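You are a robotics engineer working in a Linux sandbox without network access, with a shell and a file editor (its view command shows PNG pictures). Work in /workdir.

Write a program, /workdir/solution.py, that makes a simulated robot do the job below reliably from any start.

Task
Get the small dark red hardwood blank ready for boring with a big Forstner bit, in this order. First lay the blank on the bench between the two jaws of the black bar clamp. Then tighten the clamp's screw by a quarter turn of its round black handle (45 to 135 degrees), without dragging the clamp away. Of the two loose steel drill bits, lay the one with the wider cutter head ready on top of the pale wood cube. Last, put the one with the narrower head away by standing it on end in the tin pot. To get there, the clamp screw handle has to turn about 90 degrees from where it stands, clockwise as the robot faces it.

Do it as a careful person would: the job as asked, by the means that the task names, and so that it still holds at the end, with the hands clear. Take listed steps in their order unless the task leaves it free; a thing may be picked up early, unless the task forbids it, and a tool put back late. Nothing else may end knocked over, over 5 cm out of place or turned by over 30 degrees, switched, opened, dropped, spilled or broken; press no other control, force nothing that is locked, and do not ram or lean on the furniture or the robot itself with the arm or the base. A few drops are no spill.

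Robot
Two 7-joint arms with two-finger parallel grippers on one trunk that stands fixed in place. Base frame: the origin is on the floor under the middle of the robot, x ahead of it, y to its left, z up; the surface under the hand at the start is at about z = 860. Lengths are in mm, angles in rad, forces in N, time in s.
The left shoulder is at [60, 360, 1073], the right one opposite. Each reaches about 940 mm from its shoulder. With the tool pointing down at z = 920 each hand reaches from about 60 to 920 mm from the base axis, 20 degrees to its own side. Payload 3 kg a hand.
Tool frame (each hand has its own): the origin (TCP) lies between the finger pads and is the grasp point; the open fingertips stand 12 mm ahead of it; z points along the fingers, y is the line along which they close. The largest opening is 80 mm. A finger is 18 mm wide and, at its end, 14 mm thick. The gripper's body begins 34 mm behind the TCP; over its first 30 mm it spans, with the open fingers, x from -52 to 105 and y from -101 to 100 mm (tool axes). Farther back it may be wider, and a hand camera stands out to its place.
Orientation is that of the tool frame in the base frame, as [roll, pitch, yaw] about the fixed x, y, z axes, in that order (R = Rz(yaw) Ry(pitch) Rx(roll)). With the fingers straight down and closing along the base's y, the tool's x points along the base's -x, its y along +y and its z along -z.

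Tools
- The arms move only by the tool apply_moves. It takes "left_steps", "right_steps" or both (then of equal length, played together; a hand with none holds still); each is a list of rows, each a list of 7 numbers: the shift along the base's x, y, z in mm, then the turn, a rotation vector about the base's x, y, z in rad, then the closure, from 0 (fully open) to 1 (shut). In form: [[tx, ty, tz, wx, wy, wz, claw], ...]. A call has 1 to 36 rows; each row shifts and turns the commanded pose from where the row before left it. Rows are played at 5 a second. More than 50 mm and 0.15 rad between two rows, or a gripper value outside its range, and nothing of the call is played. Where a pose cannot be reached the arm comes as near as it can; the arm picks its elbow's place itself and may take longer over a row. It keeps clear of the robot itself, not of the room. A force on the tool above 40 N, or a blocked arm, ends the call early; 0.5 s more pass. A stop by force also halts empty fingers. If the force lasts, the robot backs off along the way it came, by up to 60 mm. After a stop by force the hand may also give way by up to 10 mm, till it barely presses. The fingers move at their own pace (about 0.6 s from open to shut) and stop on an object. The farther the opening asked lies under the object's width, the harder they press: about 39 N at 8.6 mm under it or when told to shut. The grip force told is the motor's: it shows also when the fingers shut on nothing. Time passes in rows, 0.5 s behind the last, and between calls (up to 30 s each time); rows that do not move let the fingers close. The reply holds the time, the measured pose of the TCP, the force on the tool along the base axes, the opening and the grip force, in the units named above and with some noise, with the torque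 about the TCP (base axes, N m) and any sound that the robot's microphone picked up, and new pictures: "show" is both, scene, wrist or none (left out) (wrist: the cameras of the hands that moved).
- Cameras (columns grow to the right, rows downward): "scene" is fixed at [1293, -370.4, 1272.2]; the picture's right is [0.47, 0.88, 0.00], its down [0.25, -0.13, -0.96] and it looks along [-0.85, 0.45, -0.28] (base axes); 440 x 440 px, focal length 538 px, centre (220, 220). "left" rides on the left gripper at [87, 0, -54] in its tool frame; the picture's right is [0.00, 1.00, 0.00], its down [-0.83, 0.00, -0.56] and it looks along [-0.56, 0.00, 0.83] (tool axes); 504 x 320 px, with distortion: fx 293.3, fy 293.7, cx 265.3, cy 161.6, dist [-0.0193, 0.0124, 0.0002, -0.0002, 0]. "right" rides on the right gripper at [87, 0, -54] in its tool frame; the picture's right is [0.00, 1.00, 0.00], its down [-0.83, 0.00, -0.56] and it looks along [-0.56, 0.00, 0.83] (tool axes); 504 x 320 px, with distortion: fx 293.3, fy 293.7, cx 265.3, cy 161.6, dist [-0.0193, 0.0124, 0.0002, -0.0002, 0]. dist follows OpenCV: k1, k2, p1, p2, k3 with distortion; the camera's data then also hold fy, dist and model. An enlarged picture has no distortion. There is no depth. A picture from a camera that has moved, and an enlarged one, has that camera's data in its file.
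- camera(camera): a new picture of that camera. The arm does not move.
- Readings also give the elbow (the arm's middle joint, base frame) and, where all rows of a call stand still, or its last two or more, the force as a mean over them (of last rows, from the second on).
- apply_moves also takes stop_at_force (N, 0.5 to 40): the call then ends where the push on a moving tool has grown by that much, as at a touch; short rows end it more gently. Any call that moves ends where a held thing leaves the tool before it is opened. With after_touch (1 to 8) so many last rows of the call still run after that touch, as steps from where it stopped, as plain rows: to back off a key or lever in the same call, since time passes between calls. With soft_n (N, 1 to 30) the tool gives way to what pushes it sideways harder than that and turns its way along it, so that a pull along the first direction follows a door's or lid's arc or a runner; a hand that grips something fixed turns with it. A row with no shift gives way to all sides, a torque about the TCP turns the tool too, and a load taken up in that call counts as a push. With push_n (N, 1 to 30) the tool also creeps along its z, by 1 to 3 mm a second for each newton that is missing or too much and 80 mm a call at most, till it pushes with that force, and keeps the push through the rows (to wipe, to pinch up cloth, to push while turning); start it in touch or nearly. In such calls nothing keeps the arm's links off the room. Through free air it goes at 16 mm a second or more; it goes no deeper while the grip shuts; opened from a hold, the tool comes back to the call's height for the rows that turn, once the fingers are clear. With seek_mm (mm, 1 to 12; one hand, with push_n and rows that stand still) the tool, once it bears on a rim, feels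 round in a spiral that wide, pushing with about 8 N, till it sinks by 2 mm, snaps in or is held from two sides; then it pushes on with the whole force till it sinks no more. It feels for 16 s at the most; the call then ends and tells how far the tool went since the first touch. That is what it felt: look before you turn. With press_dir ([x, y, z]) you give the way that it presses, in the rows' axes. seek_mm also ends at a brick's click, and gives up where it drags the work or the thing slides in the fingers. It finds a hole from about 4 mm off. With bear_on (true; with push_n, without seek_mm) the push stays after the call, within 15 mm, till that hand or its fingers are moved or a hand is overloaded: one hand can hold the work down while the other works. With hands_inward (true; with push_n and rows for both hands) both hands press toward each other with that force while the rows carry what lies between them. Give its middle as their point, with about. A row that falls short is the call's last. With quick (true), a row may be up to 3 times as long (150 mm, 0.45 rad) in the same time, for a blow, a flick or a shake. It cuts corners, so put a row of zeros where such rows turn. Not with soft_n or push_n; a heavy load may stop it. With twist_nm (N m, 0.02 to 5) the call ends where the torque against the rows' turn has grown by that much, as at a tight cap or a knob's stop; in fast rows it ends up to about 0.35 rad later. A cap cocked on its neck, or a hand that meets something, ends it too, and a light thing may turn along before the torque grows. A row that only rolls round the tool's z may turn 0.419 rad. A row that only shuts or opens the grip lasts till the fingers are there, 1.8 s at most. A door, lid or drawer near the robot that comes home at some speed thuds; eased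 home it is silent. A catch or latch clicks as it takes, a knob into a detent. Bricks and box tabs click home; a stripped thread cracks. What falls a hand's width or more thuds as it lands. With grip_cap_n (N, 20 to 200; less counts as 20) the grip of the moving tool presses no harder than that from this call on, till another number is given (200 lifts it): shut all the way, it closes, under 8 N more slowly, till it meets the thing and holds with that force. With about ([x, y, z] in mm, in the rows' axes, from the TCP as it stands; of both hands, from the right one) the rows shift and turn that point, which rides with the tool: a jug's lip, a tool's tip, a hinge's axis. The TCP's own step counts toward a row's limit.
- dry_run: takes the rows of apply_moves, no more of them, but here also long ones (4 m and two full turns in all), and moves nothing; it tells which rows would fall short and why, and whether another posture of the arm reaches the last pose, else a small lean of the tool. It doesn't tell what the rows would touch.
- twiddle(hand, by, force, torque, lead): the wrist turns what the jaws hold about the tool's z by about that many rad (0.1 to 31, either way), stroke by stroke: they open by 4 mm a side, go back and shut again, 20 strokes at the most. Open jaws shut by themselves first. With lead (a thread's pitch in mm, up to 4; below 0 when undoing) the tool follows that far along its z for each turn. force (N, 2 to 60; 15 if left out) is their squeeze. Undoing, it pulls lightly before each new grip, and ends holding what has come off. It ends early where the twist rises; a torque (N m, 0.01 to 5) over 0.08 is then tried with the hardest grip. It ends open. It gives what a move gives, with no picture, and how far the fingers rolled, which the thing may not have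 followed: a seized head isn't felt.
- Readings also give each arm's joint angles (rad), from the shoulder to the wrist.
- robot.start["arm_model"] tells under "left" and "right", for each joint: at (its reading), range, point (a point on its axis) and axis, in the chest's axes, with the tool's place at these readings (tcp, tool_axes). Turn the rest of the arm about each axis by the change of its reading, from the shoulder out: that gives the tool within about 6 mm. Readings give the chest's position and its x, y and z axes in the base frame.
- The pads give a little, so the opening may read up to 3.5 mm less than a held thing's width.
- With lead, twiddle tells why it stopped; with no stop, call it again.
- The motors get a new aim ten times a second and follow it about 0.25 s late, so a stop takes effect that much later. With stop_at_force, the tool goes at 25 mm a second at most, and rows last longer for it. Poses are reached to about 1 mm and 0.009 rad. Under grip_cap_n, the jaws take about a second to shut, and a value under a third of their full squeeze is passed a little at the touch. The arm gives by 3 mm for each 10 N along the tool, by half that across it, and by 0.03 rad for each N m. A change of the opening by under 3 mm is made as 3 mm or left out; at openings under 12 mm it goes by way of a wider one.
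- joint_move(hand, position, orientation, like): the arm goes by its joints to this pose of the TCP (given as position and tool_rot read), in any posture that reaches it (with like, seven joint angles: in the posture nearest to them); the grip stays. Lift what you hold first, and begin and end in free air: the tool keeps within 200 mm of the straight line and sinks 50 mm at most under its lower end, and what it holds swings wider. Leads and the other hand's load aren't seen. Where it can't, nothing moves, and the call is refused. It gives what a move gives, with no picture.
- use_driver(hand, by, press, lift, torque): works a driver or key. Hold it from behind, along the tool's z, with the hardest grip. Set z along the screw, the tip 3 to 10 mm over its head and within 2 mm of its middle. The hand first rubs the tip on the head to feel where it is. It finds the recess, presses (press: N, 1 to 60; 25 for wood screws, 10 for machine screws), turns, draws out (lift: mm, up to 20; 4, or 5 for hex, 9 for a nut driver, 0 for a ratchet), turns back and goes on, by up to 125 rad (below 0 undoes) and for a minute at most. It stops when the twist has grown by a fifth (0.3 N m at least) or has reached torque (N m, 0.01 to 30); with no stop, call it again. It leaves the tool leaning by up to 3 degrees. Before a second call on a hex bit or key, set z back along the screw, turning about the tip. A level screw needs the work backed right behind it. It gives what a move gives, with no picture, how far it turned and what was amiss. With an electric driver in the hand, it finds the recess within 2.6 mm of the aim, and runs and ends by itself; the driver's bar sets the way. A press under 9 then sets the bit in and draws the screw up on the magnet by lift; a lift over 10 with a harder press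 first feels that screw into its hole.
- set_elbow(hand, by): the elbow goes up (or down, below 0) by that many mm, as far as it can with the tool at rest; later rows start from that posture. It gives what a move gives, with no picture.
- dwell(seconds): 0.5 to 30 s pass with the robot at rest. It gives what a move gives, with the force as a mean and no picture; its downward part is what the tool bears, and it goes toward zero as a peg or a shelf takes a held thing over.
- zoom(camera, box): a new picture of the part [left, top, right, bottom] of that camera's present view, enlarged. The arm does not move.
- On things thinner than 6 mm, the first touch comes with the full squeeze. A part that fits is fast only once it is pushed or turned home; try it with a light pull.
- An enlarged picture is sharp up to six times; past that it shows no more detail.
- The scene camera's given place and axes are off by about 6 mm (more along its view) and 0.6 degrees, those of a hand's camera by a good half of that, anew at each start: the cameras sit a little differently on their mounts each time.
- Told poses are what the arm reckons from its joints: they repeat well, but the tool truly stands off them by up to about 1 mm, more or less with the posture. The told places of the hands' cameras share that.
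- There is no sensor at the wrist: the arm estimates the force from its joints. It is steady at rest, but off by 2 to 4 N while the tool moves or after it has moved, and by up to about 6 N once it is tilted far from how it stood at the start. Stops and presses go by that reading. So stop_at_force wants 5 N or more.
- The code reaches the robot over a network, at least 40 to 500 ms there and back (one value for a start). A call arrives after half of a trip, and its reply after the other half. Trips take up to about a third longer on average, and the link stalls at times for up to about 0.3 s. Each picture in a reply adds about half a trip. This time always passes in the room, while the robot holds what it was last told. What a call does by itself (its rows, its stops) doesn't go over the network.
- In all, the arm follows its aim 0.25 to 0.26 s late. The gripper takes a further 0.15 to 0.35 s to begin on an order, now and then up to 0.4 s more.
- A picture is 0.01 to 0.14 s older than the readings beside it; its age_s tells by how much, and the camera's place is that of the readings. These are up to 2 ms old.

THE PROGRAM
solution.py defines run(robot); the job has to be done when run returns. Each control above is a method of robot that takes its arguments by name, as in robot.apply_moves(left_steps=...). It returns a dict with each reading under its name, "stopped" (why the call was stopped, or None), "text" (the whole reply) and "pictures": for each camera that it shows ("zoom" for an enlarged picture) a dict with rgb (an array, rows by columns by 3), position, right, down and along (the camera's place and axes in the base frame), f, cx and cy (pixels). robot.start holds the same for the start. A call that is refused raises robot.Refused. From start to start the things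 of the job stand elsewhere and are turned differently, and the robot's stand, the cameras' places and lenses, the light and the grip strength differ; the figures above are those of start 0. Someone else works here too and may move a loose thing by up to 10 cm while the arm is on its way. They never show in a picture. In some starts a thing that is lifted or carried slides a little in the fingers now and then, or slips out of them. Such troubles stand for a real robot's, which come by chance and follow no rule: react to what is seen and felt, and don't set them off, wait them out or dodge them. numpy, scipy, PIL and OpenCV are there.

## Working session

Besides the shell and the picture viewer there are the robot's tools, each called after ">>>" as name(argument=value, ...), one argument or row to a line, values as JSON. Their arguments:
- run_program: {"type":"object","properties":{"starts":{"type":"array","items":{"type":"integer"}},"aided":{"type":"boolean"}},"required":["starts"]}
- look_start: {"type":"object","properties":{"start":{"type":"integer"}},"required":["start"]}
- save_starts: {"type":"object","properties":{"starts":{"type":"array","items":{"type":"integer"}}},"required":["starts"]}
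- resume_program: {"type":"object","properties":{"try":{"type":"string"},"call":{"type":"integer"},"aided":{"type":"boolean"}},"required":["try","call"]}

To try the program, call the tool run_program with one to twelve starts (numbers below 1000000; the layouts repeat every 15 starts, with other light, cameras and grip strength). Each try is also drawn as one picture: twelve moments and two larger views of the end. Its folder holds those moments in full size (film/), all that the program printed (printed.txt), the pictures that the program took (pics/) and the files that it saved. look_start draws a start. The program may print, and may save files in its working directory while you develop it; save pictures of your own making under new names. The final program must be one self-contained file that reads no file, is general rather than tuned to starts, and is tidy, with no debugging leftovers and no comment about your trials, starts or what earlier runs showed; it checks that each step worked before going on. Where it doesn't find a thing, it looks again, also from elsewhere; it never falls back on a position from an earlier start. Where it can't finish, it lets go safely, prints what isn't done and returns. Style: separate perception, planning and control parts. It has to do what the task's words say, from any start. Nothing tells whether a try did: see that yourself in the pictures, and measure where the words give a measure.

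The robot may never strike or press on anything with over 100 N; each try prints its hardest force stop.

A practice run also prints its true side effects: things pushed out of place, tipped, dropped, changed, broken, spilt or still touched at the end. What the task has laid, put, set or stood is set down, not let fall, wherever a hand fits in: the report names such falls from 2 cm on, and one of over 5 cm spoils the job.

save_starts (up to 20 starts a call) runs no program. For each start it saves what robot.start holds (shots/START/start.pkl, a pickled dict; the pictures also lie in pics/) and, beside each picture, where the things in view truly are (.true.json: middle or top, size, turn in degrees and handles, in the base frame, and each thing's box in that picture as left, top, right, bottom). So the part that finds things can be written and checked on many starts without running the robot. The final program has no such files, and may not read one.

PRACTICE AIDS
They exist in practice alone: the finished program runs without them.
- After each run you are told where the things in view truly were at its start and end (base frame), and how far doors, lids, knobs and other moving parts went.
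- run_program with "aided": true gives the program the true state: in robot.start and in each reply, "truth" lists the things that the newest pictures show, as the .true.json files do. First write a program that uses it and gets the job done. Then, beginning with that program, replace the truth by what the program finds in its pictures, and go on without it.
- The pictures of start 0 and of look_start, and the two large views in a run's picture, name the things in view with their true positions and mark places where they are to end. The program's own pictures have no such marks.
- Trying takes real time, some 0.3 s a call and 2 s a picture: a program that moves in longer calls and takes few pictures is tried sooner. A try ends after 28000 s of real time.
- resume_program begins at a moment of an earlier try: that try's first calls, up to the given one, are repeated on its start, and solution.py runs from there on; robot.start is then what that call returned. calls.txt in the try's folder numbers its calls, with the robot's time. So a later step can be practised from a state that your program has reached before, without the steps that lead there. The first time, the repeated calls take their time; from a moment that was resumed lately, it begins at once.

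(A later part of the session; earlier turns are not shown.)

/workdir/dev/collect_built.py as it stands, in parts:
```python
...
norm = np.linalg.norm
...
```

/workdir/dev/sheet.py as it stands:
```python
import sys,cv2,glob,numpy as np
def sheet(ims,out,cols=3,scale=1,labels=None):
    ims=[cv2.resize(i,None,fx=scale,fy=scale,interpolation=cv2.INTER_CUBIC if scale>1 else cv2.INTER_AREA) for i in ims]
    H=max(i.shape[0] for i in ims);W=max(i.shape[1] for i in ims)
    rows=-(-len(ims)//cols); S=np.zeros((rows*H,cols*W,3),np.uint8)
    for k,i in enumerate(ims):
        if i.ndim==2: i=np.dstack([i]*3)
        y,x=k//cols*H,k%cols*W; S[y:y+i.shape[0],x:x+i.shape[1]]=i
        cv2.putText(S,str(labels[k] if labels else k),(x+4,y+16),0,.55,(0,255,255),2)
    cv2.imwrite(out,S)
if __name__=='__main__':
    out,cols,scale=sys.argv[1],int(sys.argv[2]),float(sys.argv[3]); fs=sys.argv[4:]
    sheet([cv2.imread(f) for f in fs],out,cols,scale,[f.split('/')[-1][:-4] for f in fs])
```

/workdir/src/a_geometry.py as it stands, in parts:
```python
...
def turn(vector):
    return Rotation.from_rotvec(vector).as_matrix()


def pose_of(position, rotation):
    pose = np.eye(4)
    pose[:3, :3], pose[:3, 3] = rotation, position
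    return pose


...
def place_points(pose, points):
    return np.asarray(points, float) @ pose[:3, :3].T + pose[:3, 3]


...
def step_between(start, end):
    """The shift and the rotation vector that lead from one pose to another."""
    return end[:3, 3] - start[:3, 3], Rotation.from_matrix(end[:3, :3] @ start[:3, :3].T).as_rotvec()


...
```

>>> run_program(
  starts=[16,17,21,23,19],
  aided=true,
)

```text
start 16: the program ran to its end; ended at 205 s after 96 calls; force stops 0; side effects: none; picture: runs/010_start16/film.png
truly, at the start (base frame, mm): red hardwood blank middle [643.0, -46.0, 870.0], turned -102.0 degrees; clamp jaws top [635.0, 136.0, 859.0], turned 180.0 degrees; clamp screw handle middle [477.0, 134.0, 874.0], turned to 0.0 degrees (shut 0.0, open 2880.0); 35 mm Forstner bit middle [558.0, 8.0, 872.0], turned -90.0 degrees; marked block top top [515.0, -106.0, 925.0], turned -118.0 degrees; 20 mm Forstner bit middle [763.0, 39.0, 868.0], turned -90.0 degrees; tin pot middle [848.0, 280.0, 910.0], turned -159.0 degrees; clamp release tab middle [523.0, 187.0, 875.0], turned to -0.0 degrees (shut 0.0, open 7.0); marked wood block middle [515.0, -106.0, 893.0], turned -118.0 degrees; sliding jaw middle [549.0, 180.0, 875.0], slid to -0.0 (shut 100.0, open -60.0); speed dial middle [697.0, 489.0, 1284.0], turned to -55.0 degrees (shut -55.0, open 55.0); drill press power switch middle [669.0, 496.0, 1338.0], turned to -14.0 degrees (shut -14.0, open 14.0); orange marker cap middle [656.0, -123.0, 866.0], turned -169.0 degrees; opener plate middle [627.0, -157.0, 861.0], turned -70.0 degrees; swivel pad middle [578.0, 134.0, 874.0], slid to 0.0 (shut -1.0, open 25.0); green marker middle [568.0, -207.0, 866.0], turned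 -118.0 degrees
truly, at the end (base frame, mm): red hardwood blank middle [636.0, 135.0, 870.0], turned 0.0 degrees; clamp jaws top [636.0, 137.0, 859.0], turned -180.0 degrees; clamp screw handle middle [479.0, 135.0, 874.0], turned to 91.6 degrees (shut 0.0, open 2880.0); 35 mm Forstner bit middle [520.0, -105.0, 937.0], turned -43.0 degrees; marked block top top [515.0, -106.0, 925.0], turned -118.0 degrees; 20 mm Forstner bit middle [853.0, 271.0, 909.0], turned 157.0 degrees; tin pot middle [848.0, 280.0, 910.0], turned -159.0 degrees; bar clamp middle [588.0, 167.0, 875.0], turned -180.0 degrees; opener plate middle [910.0, 190.0, 861.0], turned -60.0 degrees; milky empty bag middle [929.0, 127.0, 862.0]; drill table middle [689.0, 557.0, 1000.0], slid to -0.0 (shut -4.0, open 60.0); swivel pad middle [581.0, 135.0, 874.0], slid to 0.8 (shut -1.0, open 25.0); sliding jaw middle [551.0, 182.0, 875.0], slid to 0.5 (shut 100.0, open -60.0); Forstner bit middle [690.0, 550.0, 1179.0], turned to 0.0 degrees (shut 0.0, open 360.0); speed dial middle [697.0, 489.0, 1284.0], turned to -55.0 degrees (shut -55.0, open 55.0); clamp release tab middle [524.0, 189.0, 875.0], turned to -0.0 degrees (shut 0.0, open 7.0)
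truly, parts that move: clamp screw handle turns from 0 (shut) to 2880 (open) degrees: 0 at the start, 0 to 91.8 on the way, 91.6 at the end; clamp release tab turns from 0 (shut) to 7 (open) degrees: -0 at the start, -0 to -0 on the way, -0 at the end; sliding jaw slides from 100 (shut) to -60 (open) mm: -0 at the start, -0 to 0.5 on the way, 0.5 at the end; speed dial turns from -55 (shut) to 55 (open) degrees: -55 at the start, -55 to -55 on the way, -55 at the end; drill press power switch turns from -14 (shut) to 14 (open) degrees: -14 at the start, -14 to -14 on the way, -14 at the end; swivel pad slides from -1 (shut) to 25 (open) mm: 0 at the start, 0 to 0.8 on the way, 0.8 at the end; Forstner bit turns from 0 (shut) to 360 (open) degrees: 0 at the start, 0 to 0 on the way, 0 at the end; drill quill slides from 0 (shut) to 60 (open) mm: -0 at the start, -0 to -0 on the way, -0 at the end
blank left cost 0.1 gaps 15 17 [ 0.  0. 16.] [ 0.  0. -1.] 22.0
  width 22.1
  in hand [ 0.6  0.9 11. ] 0 22.1
STOP 60 and): the force on the tool changed by as much as  [-0.1 -0.2  7.4] 22.1
  end [636.0, 135.0, 870.0] 0 target [635. 134. 860.]
handle left 0 0
  now 0.0 [635.0, 136.0, 859.0] 180.0
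  now 22.9 [634.0, 136.0, 859.0] 179.0
  now 45.1 [635.0, 136.0, 859.0] 180.0
  now 68.6 [636.0, 137.0, 859.0] 180.0
  now 91.6 [636.0, 137.0, 859.0] -180.0
wide bit right cost 6.9 gaps 20 11 [-42.   0.   7.] [ 0.64 -0.   -0.77] 35.0
  width 33.7
  in hand [ 0.6 -0.  -1.1] 99 33.7
STOP 149 hand): the force on the tool changed by as much as [1.3 0.4 7.6] 33.7
  end [520.0, -105.0, 937.0] 99 target [ 515. -106.  926.]
narrow bit left cost 1.8 gaps 10 40 [-44.   0.   6.] [ 0.56 -0.   -0.83] 20.0
  width 18.8
  in hand [ 0.3 -1.4 -0.5] 129 18.8
STOP 195 and): the arm was blocked (forearm on something ou [-1.  -8.4 11.9] 18.8
  end [853.0, 271.0, 909.0] 180 target [848. 280. 960.]

start 17: the program ran to its end; ended at 195 s after 94 calls; force stops 0; side effects: none; picture: runs/010_start17/film.png
truly, at the start (base frame, mm): red hardwood blank middle [636.0, 11.0, 870.0], turned 83.0 degrees; clamp jaws top [635.0, 186.0, 859.0], turned 180.0 degrees; clamp screw handle middle [477.0, 184.0, 874.0], turned to 0.0 degrees (shut 0.0, open 2880.0); 35 mm Forstner bit middle [558.0, 58.0, 872.0], turned -90.0 degrees; marked block top top [541.0, -63.0, 925.0], turned 85.0 degrees; 20 mm Forstner bit middle [763.0, 89.0, 868.0], turned -90.0 degrees; tin pot middle [748.0, 350.0, 910.0], turned -7.0 degrees; drill press power switch middle [669.0, 546.0, 1338.0], turned to -14.0 degrees (shut -14.0, open 14.0); Forstner bit middle [690.0, 600.0, 1179.0], turned to 0.0 degrees (shut 0.0, open 360.0); marked wood block middle [541.0, -63.0, 893.0], turned 85.0 degrees; orange marker cap middle [656.0, -73.0, 866.0], turned -169.0 degrees; opener plate middle [627.0, -107.0, 861.0], turned -70.0 degrees; opener plate middle [713.0, -57.0, 863.0], turned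 -20.0 degrees; opener plate middle [703.0, -3.0, 863.0], turned 110.0 degrees; green marker middle [568.0, -157.0, 866.0], turned -118.0 degrees; opener plate middle [749.0, -32.0, 863.0], turned -130.0 degrees
truly, at the end (base frame, mm): red hardwood blank middle [635.0, 184.0, 870.0], turned 180.0 degrees; clamp jaws top [634.0, 187.0, 859.0], turned -180.0 degrees; clamp screw handle middle [477.0, 184.0, 874.0], turned to 91.1 degrees (shut 0.0, open 2880.0); 35 mm Forstner bit middle [545.0, -60.0, 937.0], turned -20.0 degrees; marked block top top [541.0, -63.0, 925.0], turned 85.0 degrees; 20 mm Forstner bit middle [756.0, 349.0, 909.0], turned 164.0 degrees; tin pot middle [748.0, 350.0, 910.0], turned -7.0 degrees; bar clamp middle [586.0, 217.0, 875.0], turned -180.0 degrees; sliding jaw middle [548.0, 231.0, 875.0], slid to -0.2 (shut 100.0, open -60.0); swivel pad middle [578.0, 184.0, 874.0], slid to 0.8 (shut -1.0, open 25.0); clamp release tab middle [522.0, 238.0, 875.0], turned to -0.0 degrees (shut 0.0, open 7.0); drill table middle [689.0, 607.0, 1000.0], slid to -0.0 (shut -4.0, open 60.0); opener plate middle [910.0, 240.0, 861.0], turned -60.0 degrees; milky empty bag middle [929.0, 177.0, 862.0]; drill press power switch middle [669.0, 546.0, 1338.0], turned to -14.0 degrees (shut -14.0, open 14.0); sanding block middle [515.0, 570.0, 875.0], turned -84.0 degrees
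truly, parts that move: clamp screw handle turns from 0 (shut) to 2880 (open) degrees: 0 at the start, 0 to 91.1 on the way, 91.1 at the end; drill press power switch turns from -14 (shut) to 14 (open) degrees: -14 at the start, -14 to -14 on the way, -14 at the end; Forstner bit turns from 0 (shut) to 360 (open) degrees: 0 at the start, 0 to 0 on the way, 0 at the end; clamp release tab turns from 0 (shut) to 7 (open) degrees: -0 at the start, -0 to -0 on the way, -0 at the end; swivel pad slides from -1 (shut) to 25 (open) mm: 0 at the start, 0 to 0.8 on the way, 0.8 at the end; sliding jaw slides from 100 (shut) to -60 (open) mm: -0 at the start, -0.2 to 0.1 on the way, -0.2 at the end; drill table slides from -4 (shut) to 60 (open) mm: -0 at the start, -0 to -0 on the way, -0 at the end
blank left cost 1.6 gaps 16 17 [-12.   0.  17.] [-0.21  0.   -0.98] 22.0
  width 21.9
  in hand [-0.4  0.4 10.3] 0 21.9
STOP 62 and): the force on the tool changed by as much as  [-0.2  0.1  8.7] 21.9
  end [635.0, 184.0, 870.0] 0 target [635. 184. 860.]
handle left 0 0
  now 0.0 [635.0, 186.0, 859.0] 180.0
  now 23.0 [634.0, 187.0, 859.0] 180.0
  now 45.3 [634.0, 187.0, 859.0] 180.0
  now 67.1 [634.0, 188.0, 859.0] 180.0
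  now 91.1 [634.0, 187.0, 859.0] -180.0
wide bit left cost 5.6 gaps 19 13 [-40.   0.   8.] [ 0.41 -0.   -0.91] 35.0
  width 33.4
  in hand [ 1.6 -0.7 -0.6] 99 33.4
STOP 150 and): the force on the tool changed by as much as  [0.2 0.3 7.8] 33.4
  end [545.0, -60.0, 937.0] 99 target [541. -63. 926.]
narrow bit left cost 1.7 gaps 10 40 [-44.   0.   6.] [ 0.56 -0.   -0.83] 20.0
  width 18.6
  in hand [ 0.2  0.1 -0.7] 129 18.6
  end [756.0, 349.0, 909.0] 180 target [748. 350. 960.]

start 21: the program ran to its end; ended at 205 s after 96 calls; force stops 0; side effects: none; picture: runs/010_start21/film.png
truly, at the start (base frame, mm): red hardwood blank middle [566.0, -18.0, 870.0], turned -173.0 degrees; clamp jaws top [585.0, 186.0, 859.0], turned 180.0 degrees; clamp screw handle middle [427.0, 184.0, 874.0], turned to 0.0 degrees (shut 0.0, open 2880.0); 35 mm Forstner bit middle [508.0, 58.0, 872.0], turned -90.0 degrees; marked block top top [465.0, -56.0, 925.0], turned -118.0 degrees; 20 mm Forstner bit middle [713.0, 89.0, 868.0], turned -90.0 degrees; tin pot middle [746.0, 342.0, 910.0], turned -41.0 degrees; speed dial middle [647.0, 539.0, 1284.0], turned to -55.0 degrees (shut -55.0, open 55.0); drill press power switch middle [619.0, 546.0, 1338.0], turned to -14.0 degrees (shut -14.0, open 14.0); drill press lamp switch middle [661.0, 546.0, 1342.0], turned to -14.0 degrees (shut -14.0, open 14.0); drill quill middle [640.0, 600.0, 1274.0], slid to -0.0 (shut 0.0, open 60.0); Forstner bit middle [640.0, 600.0, 1179.0], turned to 0.0 degrees (shut 0.0, open 360.0); marked wood block middle [465.0, -56.0, 893.0], turned -118.0 degrees; feed lever middle [741.0, 655.0, 1310.0], turned to -0.0 degrees (shut 0.0, open 160.0); drill table middle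 [639.0, 607.0, 1000.0], slid to -0.0 (shut -4.0, open 60.0); green marker middle [518.0, -157.0, 866.0], turned -118.0 degrees
truly, at the end (base frame, mm): red hardwood blank middle [586.0, 183.0, 870.0], turned 179.0 degrees; clamp jaws top [583.0, 187.0, 859.0], turned 180.0 degrees; clamp screw handle middle [426.0, 184.0, 874.0], turned to 90.3 degrees (shut 0.0, open 2880.0); 35 mm Forstner bit middle [469.0, -55.0, 937.0], turned -43.0 degrees; marked block top top [465.0, -56.0, 925.0], turned -118.0 degrees; 20 mm Forstner bit middle [753.0, 341.0, 909.0], turned 165.0 degrees; tin pot middle [746.0, 342.0, 910.0], turned -41.0 degrees; bar clamp middle [536.0, 217.0, 875.0], turned 180.0 degrees; opener plate middle [860.0, 240.0, 861.0], turned -60.0 degrees; sliding jaw middle [498.0, 231.0, 875.0], slid to -0.2 (shut 100.0, open -60.0); swivel pad middle [527.0, 184.0, 874.0], slid to 0.8 (shut -1.0, open 25.0); drill table middle [639.0, 607.0, 1000.0], slid to -0.0 (shut -4.0, open 60.0); Forstner bit middle [640.0, 600.0, 1179.0], turned to 0.0 degrees (shut 0.0, open 360.0); clamp release tab middle [471.0, 238.0, 875.0], turned to -0.0 degrees (shut 0.0, open 7.0); milky empty bag middle [879.0, 177.0, 862.0]; speed dial middle [647.0, 539.0, 1284.0], turned to -55.0 degrees (shut -55.0, open 55.0)
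truly, parts that move: clamp screw handle turns from 0 (shut) to 2880 (open) degrees: 0 at the start, 0 to 90.3 on the way, 90.3 at the end; speed dial turns from -55 (shut) to 55 (open) degrees: -55 at the start, -55 to -55 on the way, -55 at the end; drill press power switch turns from -14 (shut) to 14 (open) degrees: -14 at the start, -14 to -14 on the way, -14 at the end; drill press lamp switch turns from -14 (shut) to 14 (open) degrees: -14 at the start, -14 to -14 on the way, -14 at the end; drill quill slides from 0 (shut) to 60 (open) mm: -0 at the start, -0 to -0 on the way, -0 at the end; Forstner bit turns from 0 (shut) to 360 (open) degrees: 0 at the start, 0 to 0 on the way, 0 at the end; feed lever turns from 0 (shut) to 160 (open) degrees: -0 at the start, -0 to -0 on the way, -0 at the end; drill table slides from -4 (shut) to 60 (open) mm: -0 at the start, -0 to -0 on the way, -0 at the end
blank left cost 1.6 gaps 18 17 [-12.   0.  17.] [ 0.21  0.   -0.98] 22.0
  width 21.9
  in hand [-0.6  0.4 10.3] 1 21.9
STOP 58 and): the force on the tool changed by as much as  [ 0.  -1.   8.3] 21.9
  end [586.0, 183.0, 870.0] 0 target [585. 184. 860.]
handle left 0 0
  now 0.0 [585.0, 186.0, 859.0] 180.0
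  now 22.3 [584.0, 186.0, 859.0] 180.0
  now 44.5 [584.0, 187.0, 859.0] 180.0
  now 67.9 [583.0, 186.0, 859.0] 180.0
  now 90.3 [583.0, 187.0, 859.0] 180.0
wide bit right cost 6.9 gaps 20 11 [-42.   0.   7.] [ 0.64 -0.   -0.77] 35.0
  width 33.6
  in hand [ 0.1 -0.9 -0.9] 99 33.6
STOP 150 hand): the force on the tool changed by as much as [0.7 0.5 7.4] 33.6
  end [469.0, -55.0, 937.0] 99 target [465. -56. 926.]
narrow bit left cost 1.7 gaps 10 40 [-44.   0.   6.] [ 0.56 -0.   -0.83] 20.0
  width 18.8
  in hand [ 0.8  1.1 -0.2] 129 18.8
  end [753.0, 341.0, 909.0] 180 target [746. 342. 960.]

start 23: the program ran to its end; ended at 188 s after 96 calls; force stops 0; side effects: none; picture: runs/010_start23/film.png
truly, at the start (base frame, mm): red hardwood blank middle [643.0, 7.0, 870.0], turned -63.0 degrees; clamp jaws top [636.0, 152.0, 859.0], turned 177.0 degrees; clamp screw handle middle [478.0, 157.0, 874.0], turned to 0.0 degrees (shut 0.0, open 2880.0); 35 mm Forstner bit middle [558.0, -42.0, 872.0], turned -90.0 degrees; marked block top top [541.0, -156.0, 925.0], turned 154.0 degrees; 20 mm Forstner bit middle [763.0, -11.0, 868.0], turned -90.0 degrees; tin pot middle [827.0, 186.0, 910.0], turned -48.0 degrees; drill press power switch middle [669.0, 446.0, 1338.0], turned to -14.0 degrees (shut -14.0, open 14.0); speed dial middle [697.0, 439.0, 1284.0], turned to -55.0 degrees (shut -55.0, open 55.0); Forstner bit middle [690.0, 500.0, 1179.0], turned to 0.0 degrees (shut 0.0, open 360.0); marked wood block middle [541.0, -156.0, 893.0], turned 154.0 degrees; clamp release tab middle [526.0, 209.0, 875.0], turned to -0.0 degrees (shut 0.0, open 7.0); sliding jaw middle [552.0, 201.0, 875.0], slid to -0.0 (shut 100.0, open -60.0);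 drill table middle [689.0, 507.0, 1000.0], slid to -0.0 (shut -4.0, open 60.0); swivel pad middle [579.0, 152.0, 874.0], slid to 0.0 (shut -1.0, open 25.0); green marker middle [568.0, -257.0, 866.0], turned -118.0 degrees
truly, at the end (base frame, mm): red hardwood blank middle [635.0, 149.0, 870.0], turned -3.0 degrees; clamp jaws top [636.0, 152.0, 859.0], turned 177.0 degrees; clamp screw handle middle [480.0, 158.0, 874.0], turned to 92.7 degrees (shut 0.0, open 2880.0); 35 mm Forstner bit middle [546.0, -155.0, 937.0], turned -41.0 degrees; marked block top top [541.0, -156.0, 925.0], turned 154.0 degrees; 20 mm Forstner bit middle [834.0, 181.0, 909.0], turned 149.0 degrees; tin pot middle [827.0, 185.0, 910.0], turned -49.0 degrees; bar clamp middle [590.0, 185.0, 875.0], turned 177.0 degrees; opener plate middle [910.0, 140.0, 861.0], turned -60.0 degrees; swivel pad middle [581.0, 153.0, 874.0], slid to 0.8 (shut -1.0, open 25.0); milky empty bag middle [929.0, 77.0, 862.0]; sliding jaw middle [554.0, 201.0, 875.0], slid to 0.6 (shut 100.0, open -60.0); black tape wad middle [808.0, -56.0, 863.0], turned -76.0 degrees; clamp release tab middle [528.0, 210.0, 875.0], turned to -0.0 degrees (shut 0.0, open 7.0); drill table middle [689.0, 507.0, 1000.0], slid to -0.0 (shut -4.0, open 60.0); speed dial middle [697.0, 439.0, 1284.0], turned to -55.0 degrees (shut -55.0, open 55.0)
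truly, parts that move: clamp screw handle turns from 0 (shut) to 2880 (open) degrees: 0 at the start, 0 to 92.7 on the way, 92.7 at the end; drill press power switch turns from -14 (shut) to 14 (open) degrees: -14 at the start, -14 to -14 on the way, -14 at the end; speed dial turns from -55 (shut) to 55 (open) degrees: -55 at the start, -55 to -55 on the way, -55 at the end; Forstner bit turns from 0 (shut) to 360 (open) degrees: 0 at the start, 0 to 0 on the way, 0 at the end; clamp release tab turns from 0 (shut) to 7 (open) degrees: -0 at the start, -0 to -0 on the way, -0 at the end; sliding jaw slides from 100 (shut) to -60 (open) mm: -0 at the start, -0 to 0.6 on the way, 0.6 at the end; drill table slides from -4 (shut) to 60 (open) mm: -0 at the start, -0 to -0 on the way, -0 at the end; swivel pad slides from -1 (shut) to 25 (open) mm: 0 at the start, 0 to 0.8 on the way, 0.8 at the end
blank left cost -0.2 gaps 18 17 [ 0.  0. 16.] [ 0.  0. -1.] 22.0
  width 22.1
  in hand [-0.3  0.1 10. ] 0 22.1
STOP 57 and): the force on the tool changed by as much as  [-0.5 -0.5  8.2] 22.1
  end [635.0, 149.0, 870.0] 0 target [636. 150. 860.]
handle left 0 0
  now 0.0 [636.0, 152.0, 859.0] 177.0
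  now 23.0 [635.0, 152.0, 859.0] 177.0
  now 46.1 [635.0, 151.0, 859.0] 177.0
  now 69.4 [636.0, 152.0, 859.0] 177.0
  now 92.7 [636.0, 152.0, 859.0] 177.0
wide bit right cost 4.4 gaps 15 15 [-38.   0.   8.] [ 0.16  0.   -0.99] 35.0
  width 33.4
  in hand [ 1.  -0.8 -1.9] 99 33.4
STOP 139 hand): the force on the tool changed by as much as [ 0.9 -0.8  8.5] 33.4
  end [546.0, -155.0, 937.0] 99 target [ 541. -156.  926.]
narrow bit left cost -0.2 gaps 18 19 [-44.   0.   6.] [ 0.56 -0.   -0.83] 20.0
  width 18.9
  in hand [-0.9 -0.6  0.9] 130 18.9
OFF left [-1.  -3.7  4.3] [-0.01 -0.01 -0.01]
OFF left [ 1.2  4.  -1.8] [0. 0. 0.]
  end [834.0, 181.0, 909.0] 180 target [827. 186. 960.]

start 19: the program ran to its end; ended at 192 s after 96 calls; force stops 0; side effects: none; picture: runs/010_start19/film.png
truly, at the start (base frame, mm): red hardwood blank middle [655.0, -47.0, 870.0], turned -14.0 degrees; clamp jaws top [635.0, 86.0, 859.0], turned 180.0 degrees; clamp screw handle middle [477.0, 84.0, 874.0], turned to 0.0 degrees (shut 0.0, open 2880.0); 35 mm Forstner bit middle [558.0, -42.0, 872.0], turned -90.0 degrees; marked block top top [515.0, -156.0, 925.0], turned -118.0 degrees; 20 mm Forstner bit middle [763.0, -11.0, 868.0], turned -90.0 degrees; tin pot middle [927.0, 235.0, 910.0], turned 21.0 degrees; Forstner bit middle [690.0, 500.0, 1179.0], turned to 0.0 degrees (shut 0.0, open 360.0); clamp release tab middle [523.0, 137.0, 875.0], turned to -0.0 degrees (shut 0.0, open 7.0); sliding jaw middle [549.0, 130.0, 875.0], slid to -0.0 (shut 100.0, open -60.0); swivel pad middle [578.0, 84.0, 874.0], slid to 0.0 (shut -1.0, open 25.0); bar clamp middle [587.0, 116.0, 875.0], turned 180.0 degrees; green marker middle [568.0, -257.0, 866.0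], turned -118.0 degrees; marked wood block middle [515.0, -156.0, 893.0], turned -118.0 degrees; opener plate middle [627.0, -207.0, 861.0], turned -70.0 degrees; orange marker cap middle [656.0, -173.0, 866.0], turned -169.0 degrees
truly, at the end (base frame, mm): red hardwood blank middle [636.0, 84.0, 870.0], turned 0.0 degrees; clamp jaws top [634.0, 87.0, 859.0], turned -180.0 degrees; 35 mm Forstner bit middle [519.0, -155.0, 937.0], turned -43.0 degrees; marked block top top [515.0, -156.0, 925.0], turned -118.0 degrees; 20 mm Forstner bit middle [944.0, 234.0, 910.0], turned 157.0 degrees; tin pot middle [927.0, 235.0, 910.0], turned 21.0 degrees; opener plate middle [910.0, 140.0, 861.0], turned -60.0 degrees; milky empty bag middle [929.0, 77.0, 862.0]; bar clamp middle [586.0, 117.0, 875.0], turned -180.0 degrees; water bottle middle [1115.0, 380.0, 1000.0], turned -90.0 degrees; cross screwdriver middle [920.0, 480.0, 875.0], turned -86.0 degrees; mini screwdriver middle [1159.0, 179.0, 865.0], turned -91.0 degrees; drill table middle [689.0, 507.0, 1000.0], slid to -0.0 (shut -4.0, open 60.0); steel marking rule middle [1115.0, -20.0, 860.0], turned -90.0 degrees; opener plate middle [703.0, -103.0, 863.0], turned 110.0 degrees; parts bag middle [759.0, -128.0, 862.0]
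truly, parts that move: clamp screw handle turns from 0 (shut) to 2880 (open) degrees: 0 at the start, 0 to 93.1 on the way, 93.1 at the end; Forstner bit turns from 0 (shut) to 360 (open) degrees: 0 at the start, 0 to 0 on the way, 0 at the end; clamp release tab turns from 0 (shut) to 7 (open) degrees: -0 at the start, -0 to -0 on the way, -0 at the end; sliding jaw slides from 100 (shut) to -60 (open) mm: -0 at the start, -0.1 to 0.4 on the way, 0.3 at the end; swivel pad slides from -1 (shut) to 25 (open) mm: 0 at the start, 0 to 0.8 on the way, 0.8 at the end; drill table slides from -4 (shut) to 60 (open) mm: -0 at the start, -0 to -0 on the way, -0 at the end; right bench drawer slides from 0 (shut) to 320 (open) mm: 0 at the start, 0 to 0 on the way, 0 at the end
blank left cost -0.2 gaps 22 17 [ 0.  0. 16.] [ 0.  0. -1.] 22.0
  width 22.1
  in hand [ 0.9  0.3 11.8] 0 22.1
STOP 58 and): the force on the tool changed by as much as  [0.1 0.  7.2] 22.1
  end [636.0, 84.0, 870.0] 0 target [635.  84. 860.]
handle left 0 0
  now 0.0 [635.0, 86.0, 859.0] 180.0
  now 22.6 [634.0, 87.0, 859.0] 180.0
  now 46.9 [634.0, 88.0, 859.0] -180.0
  now 70.2 [634.0, 87.0, 859.0] -180.0
  now 93.1 [634.0, 87.0, 859.0] -180.0
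wide bit right cost 6.8 gaps 20 11 [-42.   0.   7.] [ 0.64 -0.   -0.77] 35.0
  width 33.6
  in hand [ 0.  -0.4  0.4] 100 33.6
STOP 141 hand): the force on the tool changed by as much as [-0.  -0.1  7.2] 33.6
  end [519.0, -155.0, 937.0] 99 target [ 515. -156.  926.]
narrow bit left cost 1.8 gaps 10 40 [-44.   0.   6.] [ 0.56 -0.   -0.83] 20.0
  width 18.9
  in hand [ 0.8 -0.8 -3.9] 144 18.9
STOP 182 and): the arm was blocked; the commanded pose is n [ 0.1 -0.6  4.8] 18.9
  end [944.0, 234.0, 910.0] 173 target [927. 235. 960.]
```

```bash
cd /workdir; cat > dev/jl.py <<'E'
import pickle,sys,numpy as np
d=pickle.load(open(sys.argv[1]+'/shots.pkl','rb'))
last=None
for h,n,rows,st in d['log']:
    if h!=sys.argv[2]: continue
    p=np.array(st[h+'_position'])
    if last is not None and np.linalg.norm(p-last)<60 and not st['stopped']: continue
    last=p
    print(d['shots'][min(n,len(d['shots'])-1)]['tag'][:12].ljust(12),p.round().astype(int),np.round(st[h+'_joint angles'],2),np.round(st[h+'_elbow']).astype(int),(st['stopped'] or '')[30:110])
E
python3 dev/jl.py runs/010_start16 left; echo;  python3 dev/jl.py runs/010_start19 left | tail -9; echo; python3 dev/jl.py runs/010_start19 right
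```

```text
survey0      [ 339  390 1200] [ 0.04 -0.9  -0.1   2.49 -0.07  1.54 -0.02] [-135  375 1334] 
survey0      [ 485  111 1202] [ 0.2  -0.07  0.27  1.78  0.13  1.66  0.46] [ 112  327 1394] 
survey1      [ 650  120 1095] [ 0.18  0.32  0.3   1.58 -0.29  1.36 -1.02] [ 228  304 1347] 
survey2      [ 771  117 1198] [-0.08  0.34  0.49  1.55 -0.36  0.73 -2.8 ] [ 235  334 1348] 
pick blank   [644 -45 985] [ 0.35  0.61  0.33  1.45 -0.2   1.12 -1.06] [ 280  250 1288] 
place clamp  [643 -46 875] [ 0.37  0.75  0.3   1.52 -0.25  0.92 -1.04] [ 305  239 1251] 
place clamp  [593 134 996] [ 0.33  0.18  0.07  2.05 -0.02  0.92  0.42] [ 186  310 1370] 
check blank  [635 134 875] [ 0.32  0.47  0.06  1.96 -0.03  0.71  0.39] [ 264  288 1318]  the force on the tool changed by as much as was asked; the commanded pose now l
check blank  [592 134 996] [ 0.33  0.17  0.08  2.05 -0.02  0.92  0.42] [ 186  311 1370] 
handle       [454 134 998] [ 0.38 -0.18  0.14  2.48  0.04  0.84  0.49] [  78  341 1399] 
studs        [451 135 882] [0.44 0.05 0.08 2.61 0.43 0.42 0.13] [ 146  313 1384] 
studs        [454 133 998] [ 0.53 -0.18 -0.01  2.47 -0.    0.85  0.52] [  83  348 1399] 
studs        [450 135 882] [ 0.59  0.05 -0.07  2.61  0.45  0.42  0.11] [ 144  310 1385] 
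studs        [454 136 998] [ 0.74 -0.19 -0.22  2.48 -0.05  0.84  0.56] [  87  360 1399] 
studs        [450 135 881] [ 0.8   0.05 -0.28  2.61  0.47  0.43  0.1 ] [ 143  307 1384] 
studs        [454 134 997] [ 0.95 -0.19 -0.42  2.47 -0.1   0.85  0.6 ] [  95  369 1398] 
studs        [451 136 881] [ 1.03  0.06 -0.5   2.6   0.5   0.43  0.07] [ 141  302 1384] 
studs        [454 135 998] [ 1.18 -0.22 -0.66  2.47 -0.18  0.86  0.66] [ 105  385 1396] 
pick wide bi [ 340  390 1201] [ 0.76 -1.08 -0.51  2.46 -0.44  1.7   0.45] [ -90  558 1285] 
pick narrow  [720  48 990] [ 2.62 -0.93 -1.91  1.74 -1.43  0.86 -2.12] [ 333  428 1239] 
place pot    [722  49 877] [ 2.7  -1.07 -2.07  1.72 -1.64  0.76 -1.99] [ 359  420 1190] 
place pot    [ 791  220 1084] [ 2.73 -0.83 -2.12  1.17 -0.72  1.4   0.36] [ 329  401 1254] 
half pot     [ 848  280 1063] [ 2.54 -0.72 -2.38  1.58 -1.57  0.17  1.12] [ 301  456 1271] 
check narrow [847 272 975] [ 2.47 -0.96 -2.23  1.54 -2.03  0.28  1.37] [ 326  487 1213]  the arm was blocked (forearm on something outside); the commanded pose is now t
check narrow [ 796  271 1061] [ 2.37 -0.67 -2.04  1.74 -1.36  0.72 -1.97] [ 273  466 1297] 

studs        [451  86 882] [ 1.01  0.12 -0.39  2.52  0.5   0.44  0.17] [ 147  281 1378] 
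studs        [453  85 998] [ 1.22 -0.13 -0.6   2.4  -0.09  0.86  0.68] [ 113  352 1395] 
pick wide bi [ 340  391 1200] [ 0.8  -1.11 -0.52  2.46 -0.47  1.71  0.48] [ -84  569 1278] 
pick narrow  [721  -3 990] [ 2.76 -0.97 -1.94  1.63 -1.44  0.92 -2.09] [ 346  391 1228] 
place pot    [721  -2 877] [ 2.83 -1.11 -2.08  1.62 -1.62  0.8  -1.96] [ 368  384 1179] 
place pot    [ 850  178 1076] [ 2.86 -1.06 -1.99  0.92 -1.03  1.35  0.42] [ 361  368 1199] 
half pot     [ 927  236 1063] [ 2.66 -1.09 -2.14  1.18 -1.53  0.43  0.79] [ 359  438 1180] 
check narrow [927 234 968] [ 2.7  -1.22 -2.22  1.13 -1.78  0.35  0.99] [ 372  435 1136]  the arm was blocked; the commanded pose is now the measured one
check narrow [ 876  227 1061] [ 2.62 -0.97 -2.03  1.33 -1.45  0.88 -2.12] [ 341  435 1222] 

survey0      [ 485  -40 1201] [0.32 0.05 0.28 1.64 0.13 1.67 0.6 ] [ 144 -308 1384] 
survey1      [ 649  -52 1095] [ 0.27  0.45  0.34  1.4  -0.32  1.44 -0.92] [ 253 -278 1324] 
survey2      [ 772  -48 1198] [ 0.01  0.45  0.54  1.4  -0.5   0.81 -2.66] [ 260 -315 1328] 
survey0      [ 339 -389 1201] [-0.6  -0.95  0.3   2.48  0.25  1.58 -0.4 ] [-102 -221 1320] 
pick wide bi [522 -22 990] [-0.31  0.27  1.1   2.15 -0.97  0.96 -1.23] [ 198 -327 1367] 
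place cube   [523 -22 885] [-0.13  0.5   0.89  2.15 -1.26  0.92 -1.  ] [ 265 -322 1325] 
place cube   [ 483 -165 1035] [ 0.17 -0.37  0.3   2.75  0.07  0.23 -3.03] [  15 -343 1396] 
check wide b [ 480 -167  951] [-0.09 -0.15  0.52  2.82 -0.12 -0.07 -2.88] [  89 -321 1396] : the force on the tool changed by as much as was asked; the commanded pose now 
check wide b [ 482 -165 1035] [ 0.22 -0.37  0.24  2.76  0.01  0.22 -2.98] [  17 -350 1397] 
pick narrow  [ 338 -391 1200] [-0.74 -0.99  0.39  2.48  0.32  1.62 -0.51] [ -83 -187 1310] 
```

```bash
cd /workdir; cat > dev/armtest.py <<'E'
import pickle,sys,time
exec(open('src/a_geometry.py').read())
class Arm:
    def __init__(self, model, chest):
        self.at = np.array(model["at"]); self.limits = np.array(model["range"])
        self.axes = np.array(model["axis"]) @ chest[:3, :3].T
        self.axes /= norm(self.axes,axis=1)[:,None]
        self.points = place_points(chest, model["point"])
        self.tool = chest @ pose_of(model["tcp"], Rotation.from_matrix(np.transpose(model["tool_axes"])).as_matrix())
    def links(self, joints):
        out=[]; M=np.eye(4)
        for R,p in zip(Rotation.from_rotvec(self.axes*(joints-self.at)[:,None]).as_matrix(), self.points):
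            M=M@pose_of(p-R@p,R); out.append(M)
        return np.array(out)
    def step(self,q,goal,damp=.02,scale=1000.):
        L=self.links(q); T=L[-1]@self.tool
        ax=np.einsum('nij,nj->ni',L[:,:3,:3],self.axes); pt=np.einsum('nij,nj->ni',L[:,:3,:3],self.points)+L[:,:3,3]
        J=np.hstack([np.cross(ax,T[:3,3]-pt)/scale,ax]).T
        d,w=step_between(T,goal); e=np.r_[d/scale,w]
        return q+J.T@np.linalg.solve(J@J.T+damp**2*np.eye(6),e),norm(d)
d=pickle.load(open(sys.argv[1]+'/shots.pkl','rb')); S=d['start']
chest=pose_of(S['chest position'],np.transpose(S['chest axes']))
for h in ('left','right'):
    A=Arm(S['arm_model'][h],chest); st=S
    for hh,n,rows,nx in d['log']:
        if hh!=h: continue
        q=np.array(st[h+'_joint angles']); P=pose_of(st[h+'_position'],Rotation.from_euler('xyz',st[h+'_tool_rot']).as_matrix())
        fk=norm((A.links(q)[-1]@A.tool)[:3,3]-P[:3,3])
        q0=q.copy()
        if not nx['stopped']:
            for r in rows:
                for k in range(2):
                    P=pose_of(P[:3,3]+np.array(r[:3])/2,turn(np.array(r[3:6])/2)@P[:3,:3])
                    q,e=A.step(q,P)
            q,e=A.step(q,P);q,e=A.step(q,P)
            if np.abs(q-q0).max()>.5: print(h,d['shots'][min(n,len(d['shots'])-1)]['tag'][:12].ljust(12),'fk %.1f'%fk,np.round(q-nx[h+'_joint angles'],2),round(e,1))
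        st=nx
E
python3 dev/armtest.py runs/010_start16
```

```text
left survey0      fk 0.7 [ 0. -0. -0.  0.  0. -0. -0.] 0.0
left survey1      fk 0.8 [-0.    0.    0.   -0.    0.    0.01 -0.  ] 0.0
left survey2      fk 0.5 [-0.   -0.   -0.    0.01  0.01 -0.   -0.  ] 0.0
left pick blank   fk 1.2 [ 0. -0. -0.  0. -0. -0. -0.] 0.0
left place clamp  fk 0.9 [ 0.   -0.01 -0.01  0.01  0.01 -0.01 -0.01] 0.0
left studs        fk 0.7 [ 0.    0.   -0.   -0.    0.    0.01 -0.01] 0.0
left studs        fk 0.3 [ 0.   -0.   -0.01  0.    0.01 -0.   -0.01] 0.0
left studs        fk 0.7 [ 0.01 -0.   -0.01 -0.    0.01  0.   -0.01] 0.0
left studs        fk 0.6 [ 0.01 -0.   -0.01  0.   -0.   -0.01 -0.  ] 0.0
left pick wide bi fk 0.4 [ 0.01 -0.   -0.   -0.   -0.01  0.01  0.01] 0.0
left pick narrow  fk 0.6 [-0.   -0.01  0.01 -0.   -0.    0.01  0.  ] 0.0
left place pot    fk 0.9 [ 0.    0.   -0.01 -0.01  0.01 -0.   -0.01] 0.0
left half pot     fk 0.8 [ 0.06  0.03 -0.08  0.    0.06 -0.04 -0.01] 0.1
left check narrow fk 1.5 [ 0.01  0.   -0.01 -0.    0.   -0.    0.  ] 0.0
right survey1      fk 0.7 [ 0.   -0.01 -0.01  0.01  0.01 -0.01 -0.01] 0.0
right survey2      fk 0.6 [-0.   -0.01 -0.    0.01  0.   -0.01 -0.  ] 0.0
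right survey0      fk 0.5 [-0.01  0.    0.01 -0.    0.01  0.01 -0.01] 0.0
right pick wide bi fk 0.2 [ 0.    0.   -0.   -0.01 -0.    0.    0.01] 0.0
right place cube   fk 0.6 [-0.01  0.    0.01 -0.01  0.01  0.01 -0.01] 0.0
right pick narrow  fk 0.4 [ 0.01  0.   -0.   -0.   -0.   -0.01  0.  ] 0.0
```

```bash
cd /workdir; cat dev/m1.py; cat dev/base.py | head -30
```

```text
import pickle,sys,numpy as np,cv2
sys.path.insert(0,'dev'); from base import *; from sheet import sheet
S=pickle.load(open('runs/004_start0/shots.pkl','rb'))
def plane(pic,o,a,b,ra,rb,sc,g=10):
    A,B=np.meshgrid(np.arange(ra[0],ra[1],1/sc),np.arange(rb[0],rb[1],1/sc))
    u=proj(pic,o+A[...,None]*a+B[...,None]*b).astype(np.float32)
    im=cv2.remap(pic['rgb'][:,:,::-1],u[...,0]-.5,u[...,1]-.5,cv2.INTER_CUBIC)
    im=(255*(im/255.)**.7).astype(np.uint8)
    ov=im.copy()
    for x in range(-(-ra[0]//g)*g,ra[1],g):
        X=int((x-ra[0])*sc); cv2.line(ov,(X,0),(X,im.shape[0]),(0,255,0) if x%50 else (0,0,255),1)
    for y in range(-(-rb[0]//g)*g,rb[1],g):
        Y=int((y-rb[0])*sc); cv2.line(ov,(0,Y),(im.shape[1],Y),(0,255,0) if y%50 else (0,0,255),1)
    im=cv2.addWeighted(im,.7,ov,.3,0)
    for x in range(-(-ra[0]//20)*20,ra[1],20): cv2.putText(im,str(x),(int((x-ra[0])*sc)-8,im.shape[0]-4),0,.4,(0,255,255),1)
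    for y in range(-(-rb[0]//20)*20,rb[1],20): cv2.putText(im,str(y),(0,int((y-rb[0])*sc)+4),0,.4,(0,255,255),1)
    return im
if __name__=='__main__':
    out=[]
    for i,ax,ra,rb,sc in [(0,1,(-115,115),(-150,30),3.5),(1,1,(-50,50),(-55,25),8),(2,0,(-80,150),(-160,20),3.5),(3,0,(-50,50),(-55,25),8)]:
        s=S[i]; p=np.array(s['read']['right_position']); R=Rot.from_euler('xyz',s['read']['right_tool_rot']).as_matrix()
        out.append(plane(s['pic'],p,R[:,ax],R[:,2],ra,rb,sc))
    sheet(out,'dev/s.png',2)
    ex,ey=np.eye(3)[:2]
    out=[plane(S[4]['pic'],np.array([0,0,874.]),ey,ex,(150,290),(375,500),5),plane(S[5]['pic'],np.array([0,0,874.]),ey,ex,(150,290),(460,585),5),plane(S[6]['pic'],np.array([0,0,874.]),ey,ex,(150,290),(560,685),5),
     plane(S[7]['pic'],np.array([0,0,872.]),ey,ex,(0,120),(450,570),5),plane(S[8]['pic'],np.array([0,0,868.]),ey,ex,(30,150),(655,775),5)]
    sheet(out,'dev/s2.png',3)
import numpy as np, pickle, cv2
from scipy.spatial.transform import Rotation as Rot
DOWN=np.diag([-1.,1,-1])
def Rz(a): return Rot.from_euler('z',a).as_matrix()
def Ry(a): return Rot.from_euler('y',a).as_matrix()
def Rx(a): return Rot.from_euler('x',a).as_matrix()
class H:
    def __init__(s,robot):
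        s.r=robot; s.last=robot.start; s.claw={'left':0.,'right':0.}; s.shots=[]
    def pose(s,h):
        return np.array(s.last[h+'_position']),Rot.from_euler('xyz',s.last[h+'_tool_rot']).as_matrix()
    def rows(s,h,p,R,step=45,turn=.14,n=1):
        p0,R0=s.pose(h); d=np.array(p)-p0; w=Rot.from_matrix(R@R0.T).as_rotvec()
        n=int(max(n,np.ceil(np.linalg.norm(d)/step),np.ceil(np.linalg.norm(w)/turn)))
        return [[*map(float,d/n),*map(float,w/n),s.claw[h]]]*n
    def play(s,h,rows,**k):
        for i in range(0,len(rows),36):
            s.last=s.r.apply_moves(**{h+'_steps':rows[i:i+36]},**k)
            if s.last['stopped']: print('STOP',s.last['stopped']); break
        return s.last
    def go(s,h,p,R,step=45,turn=.14,**k):
        s.play(h,s.rows(h,p,R,step,turn),**k)
        q,Q=s.pose(h)
        print(h,'t',s.last['time'],'err',np.round(q-p,1),np.round(Rot.from_matrix(Q@R.T).as_rotvec(),3),'F',s.last[h+'_ft_force'],'w',s.last[h+'_width'],'q',np.round(s.last[h+'_joint angles'],2))
    def grip(s,h,c,**k):
        s.claw[h]=c
        s.play(h,[[0,0,0,0,0,0,c]]*3,**k)
        print('grip',s.last[h+'_width'],s.last[h+'_grip_force'],s.last[h+'_ft_force'],s.last[h+'_position'])
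    def shot(s,cam,box=None,tag=''):
        r=s.r.camera(camera=cam) if box is None else s.r.zoom(camera=cam,box=[float(b) for b in box])
```

```bash
cd /workdir; cat > dev/surv.py <<'E'
import sys,pickle,cv2,numpy as np
sys.path.insert(0,'dev')
from sheet import sheet
ims=[];lab=[]
pat=sys.argv[3].split(',')
for r in sys.argv[4:]:
    for s in pickle.load(open(r+'/shots.pkl','rb'))['shots']:
        if any((s['hand'][0]+' '+s['tag']).startswith(p) or s['tag']==p for p in pat):
            ims.append(np.ascontiguousarray(s['pic']['rgb'][:,:,::-1])); lab.append(r.split('start')[1]+s['hand'][0]+' '+s['tag'])
sheet(ims,'dev/s.png',int(sys.argv[1]),float(sys.argv[2]),lab)
E
python3 dev/surv.py 6 0.66 survey0,survey1,survey2 runs/008_start7 runs/008_start11 runs/010_start*
```

```text
(no output)
```

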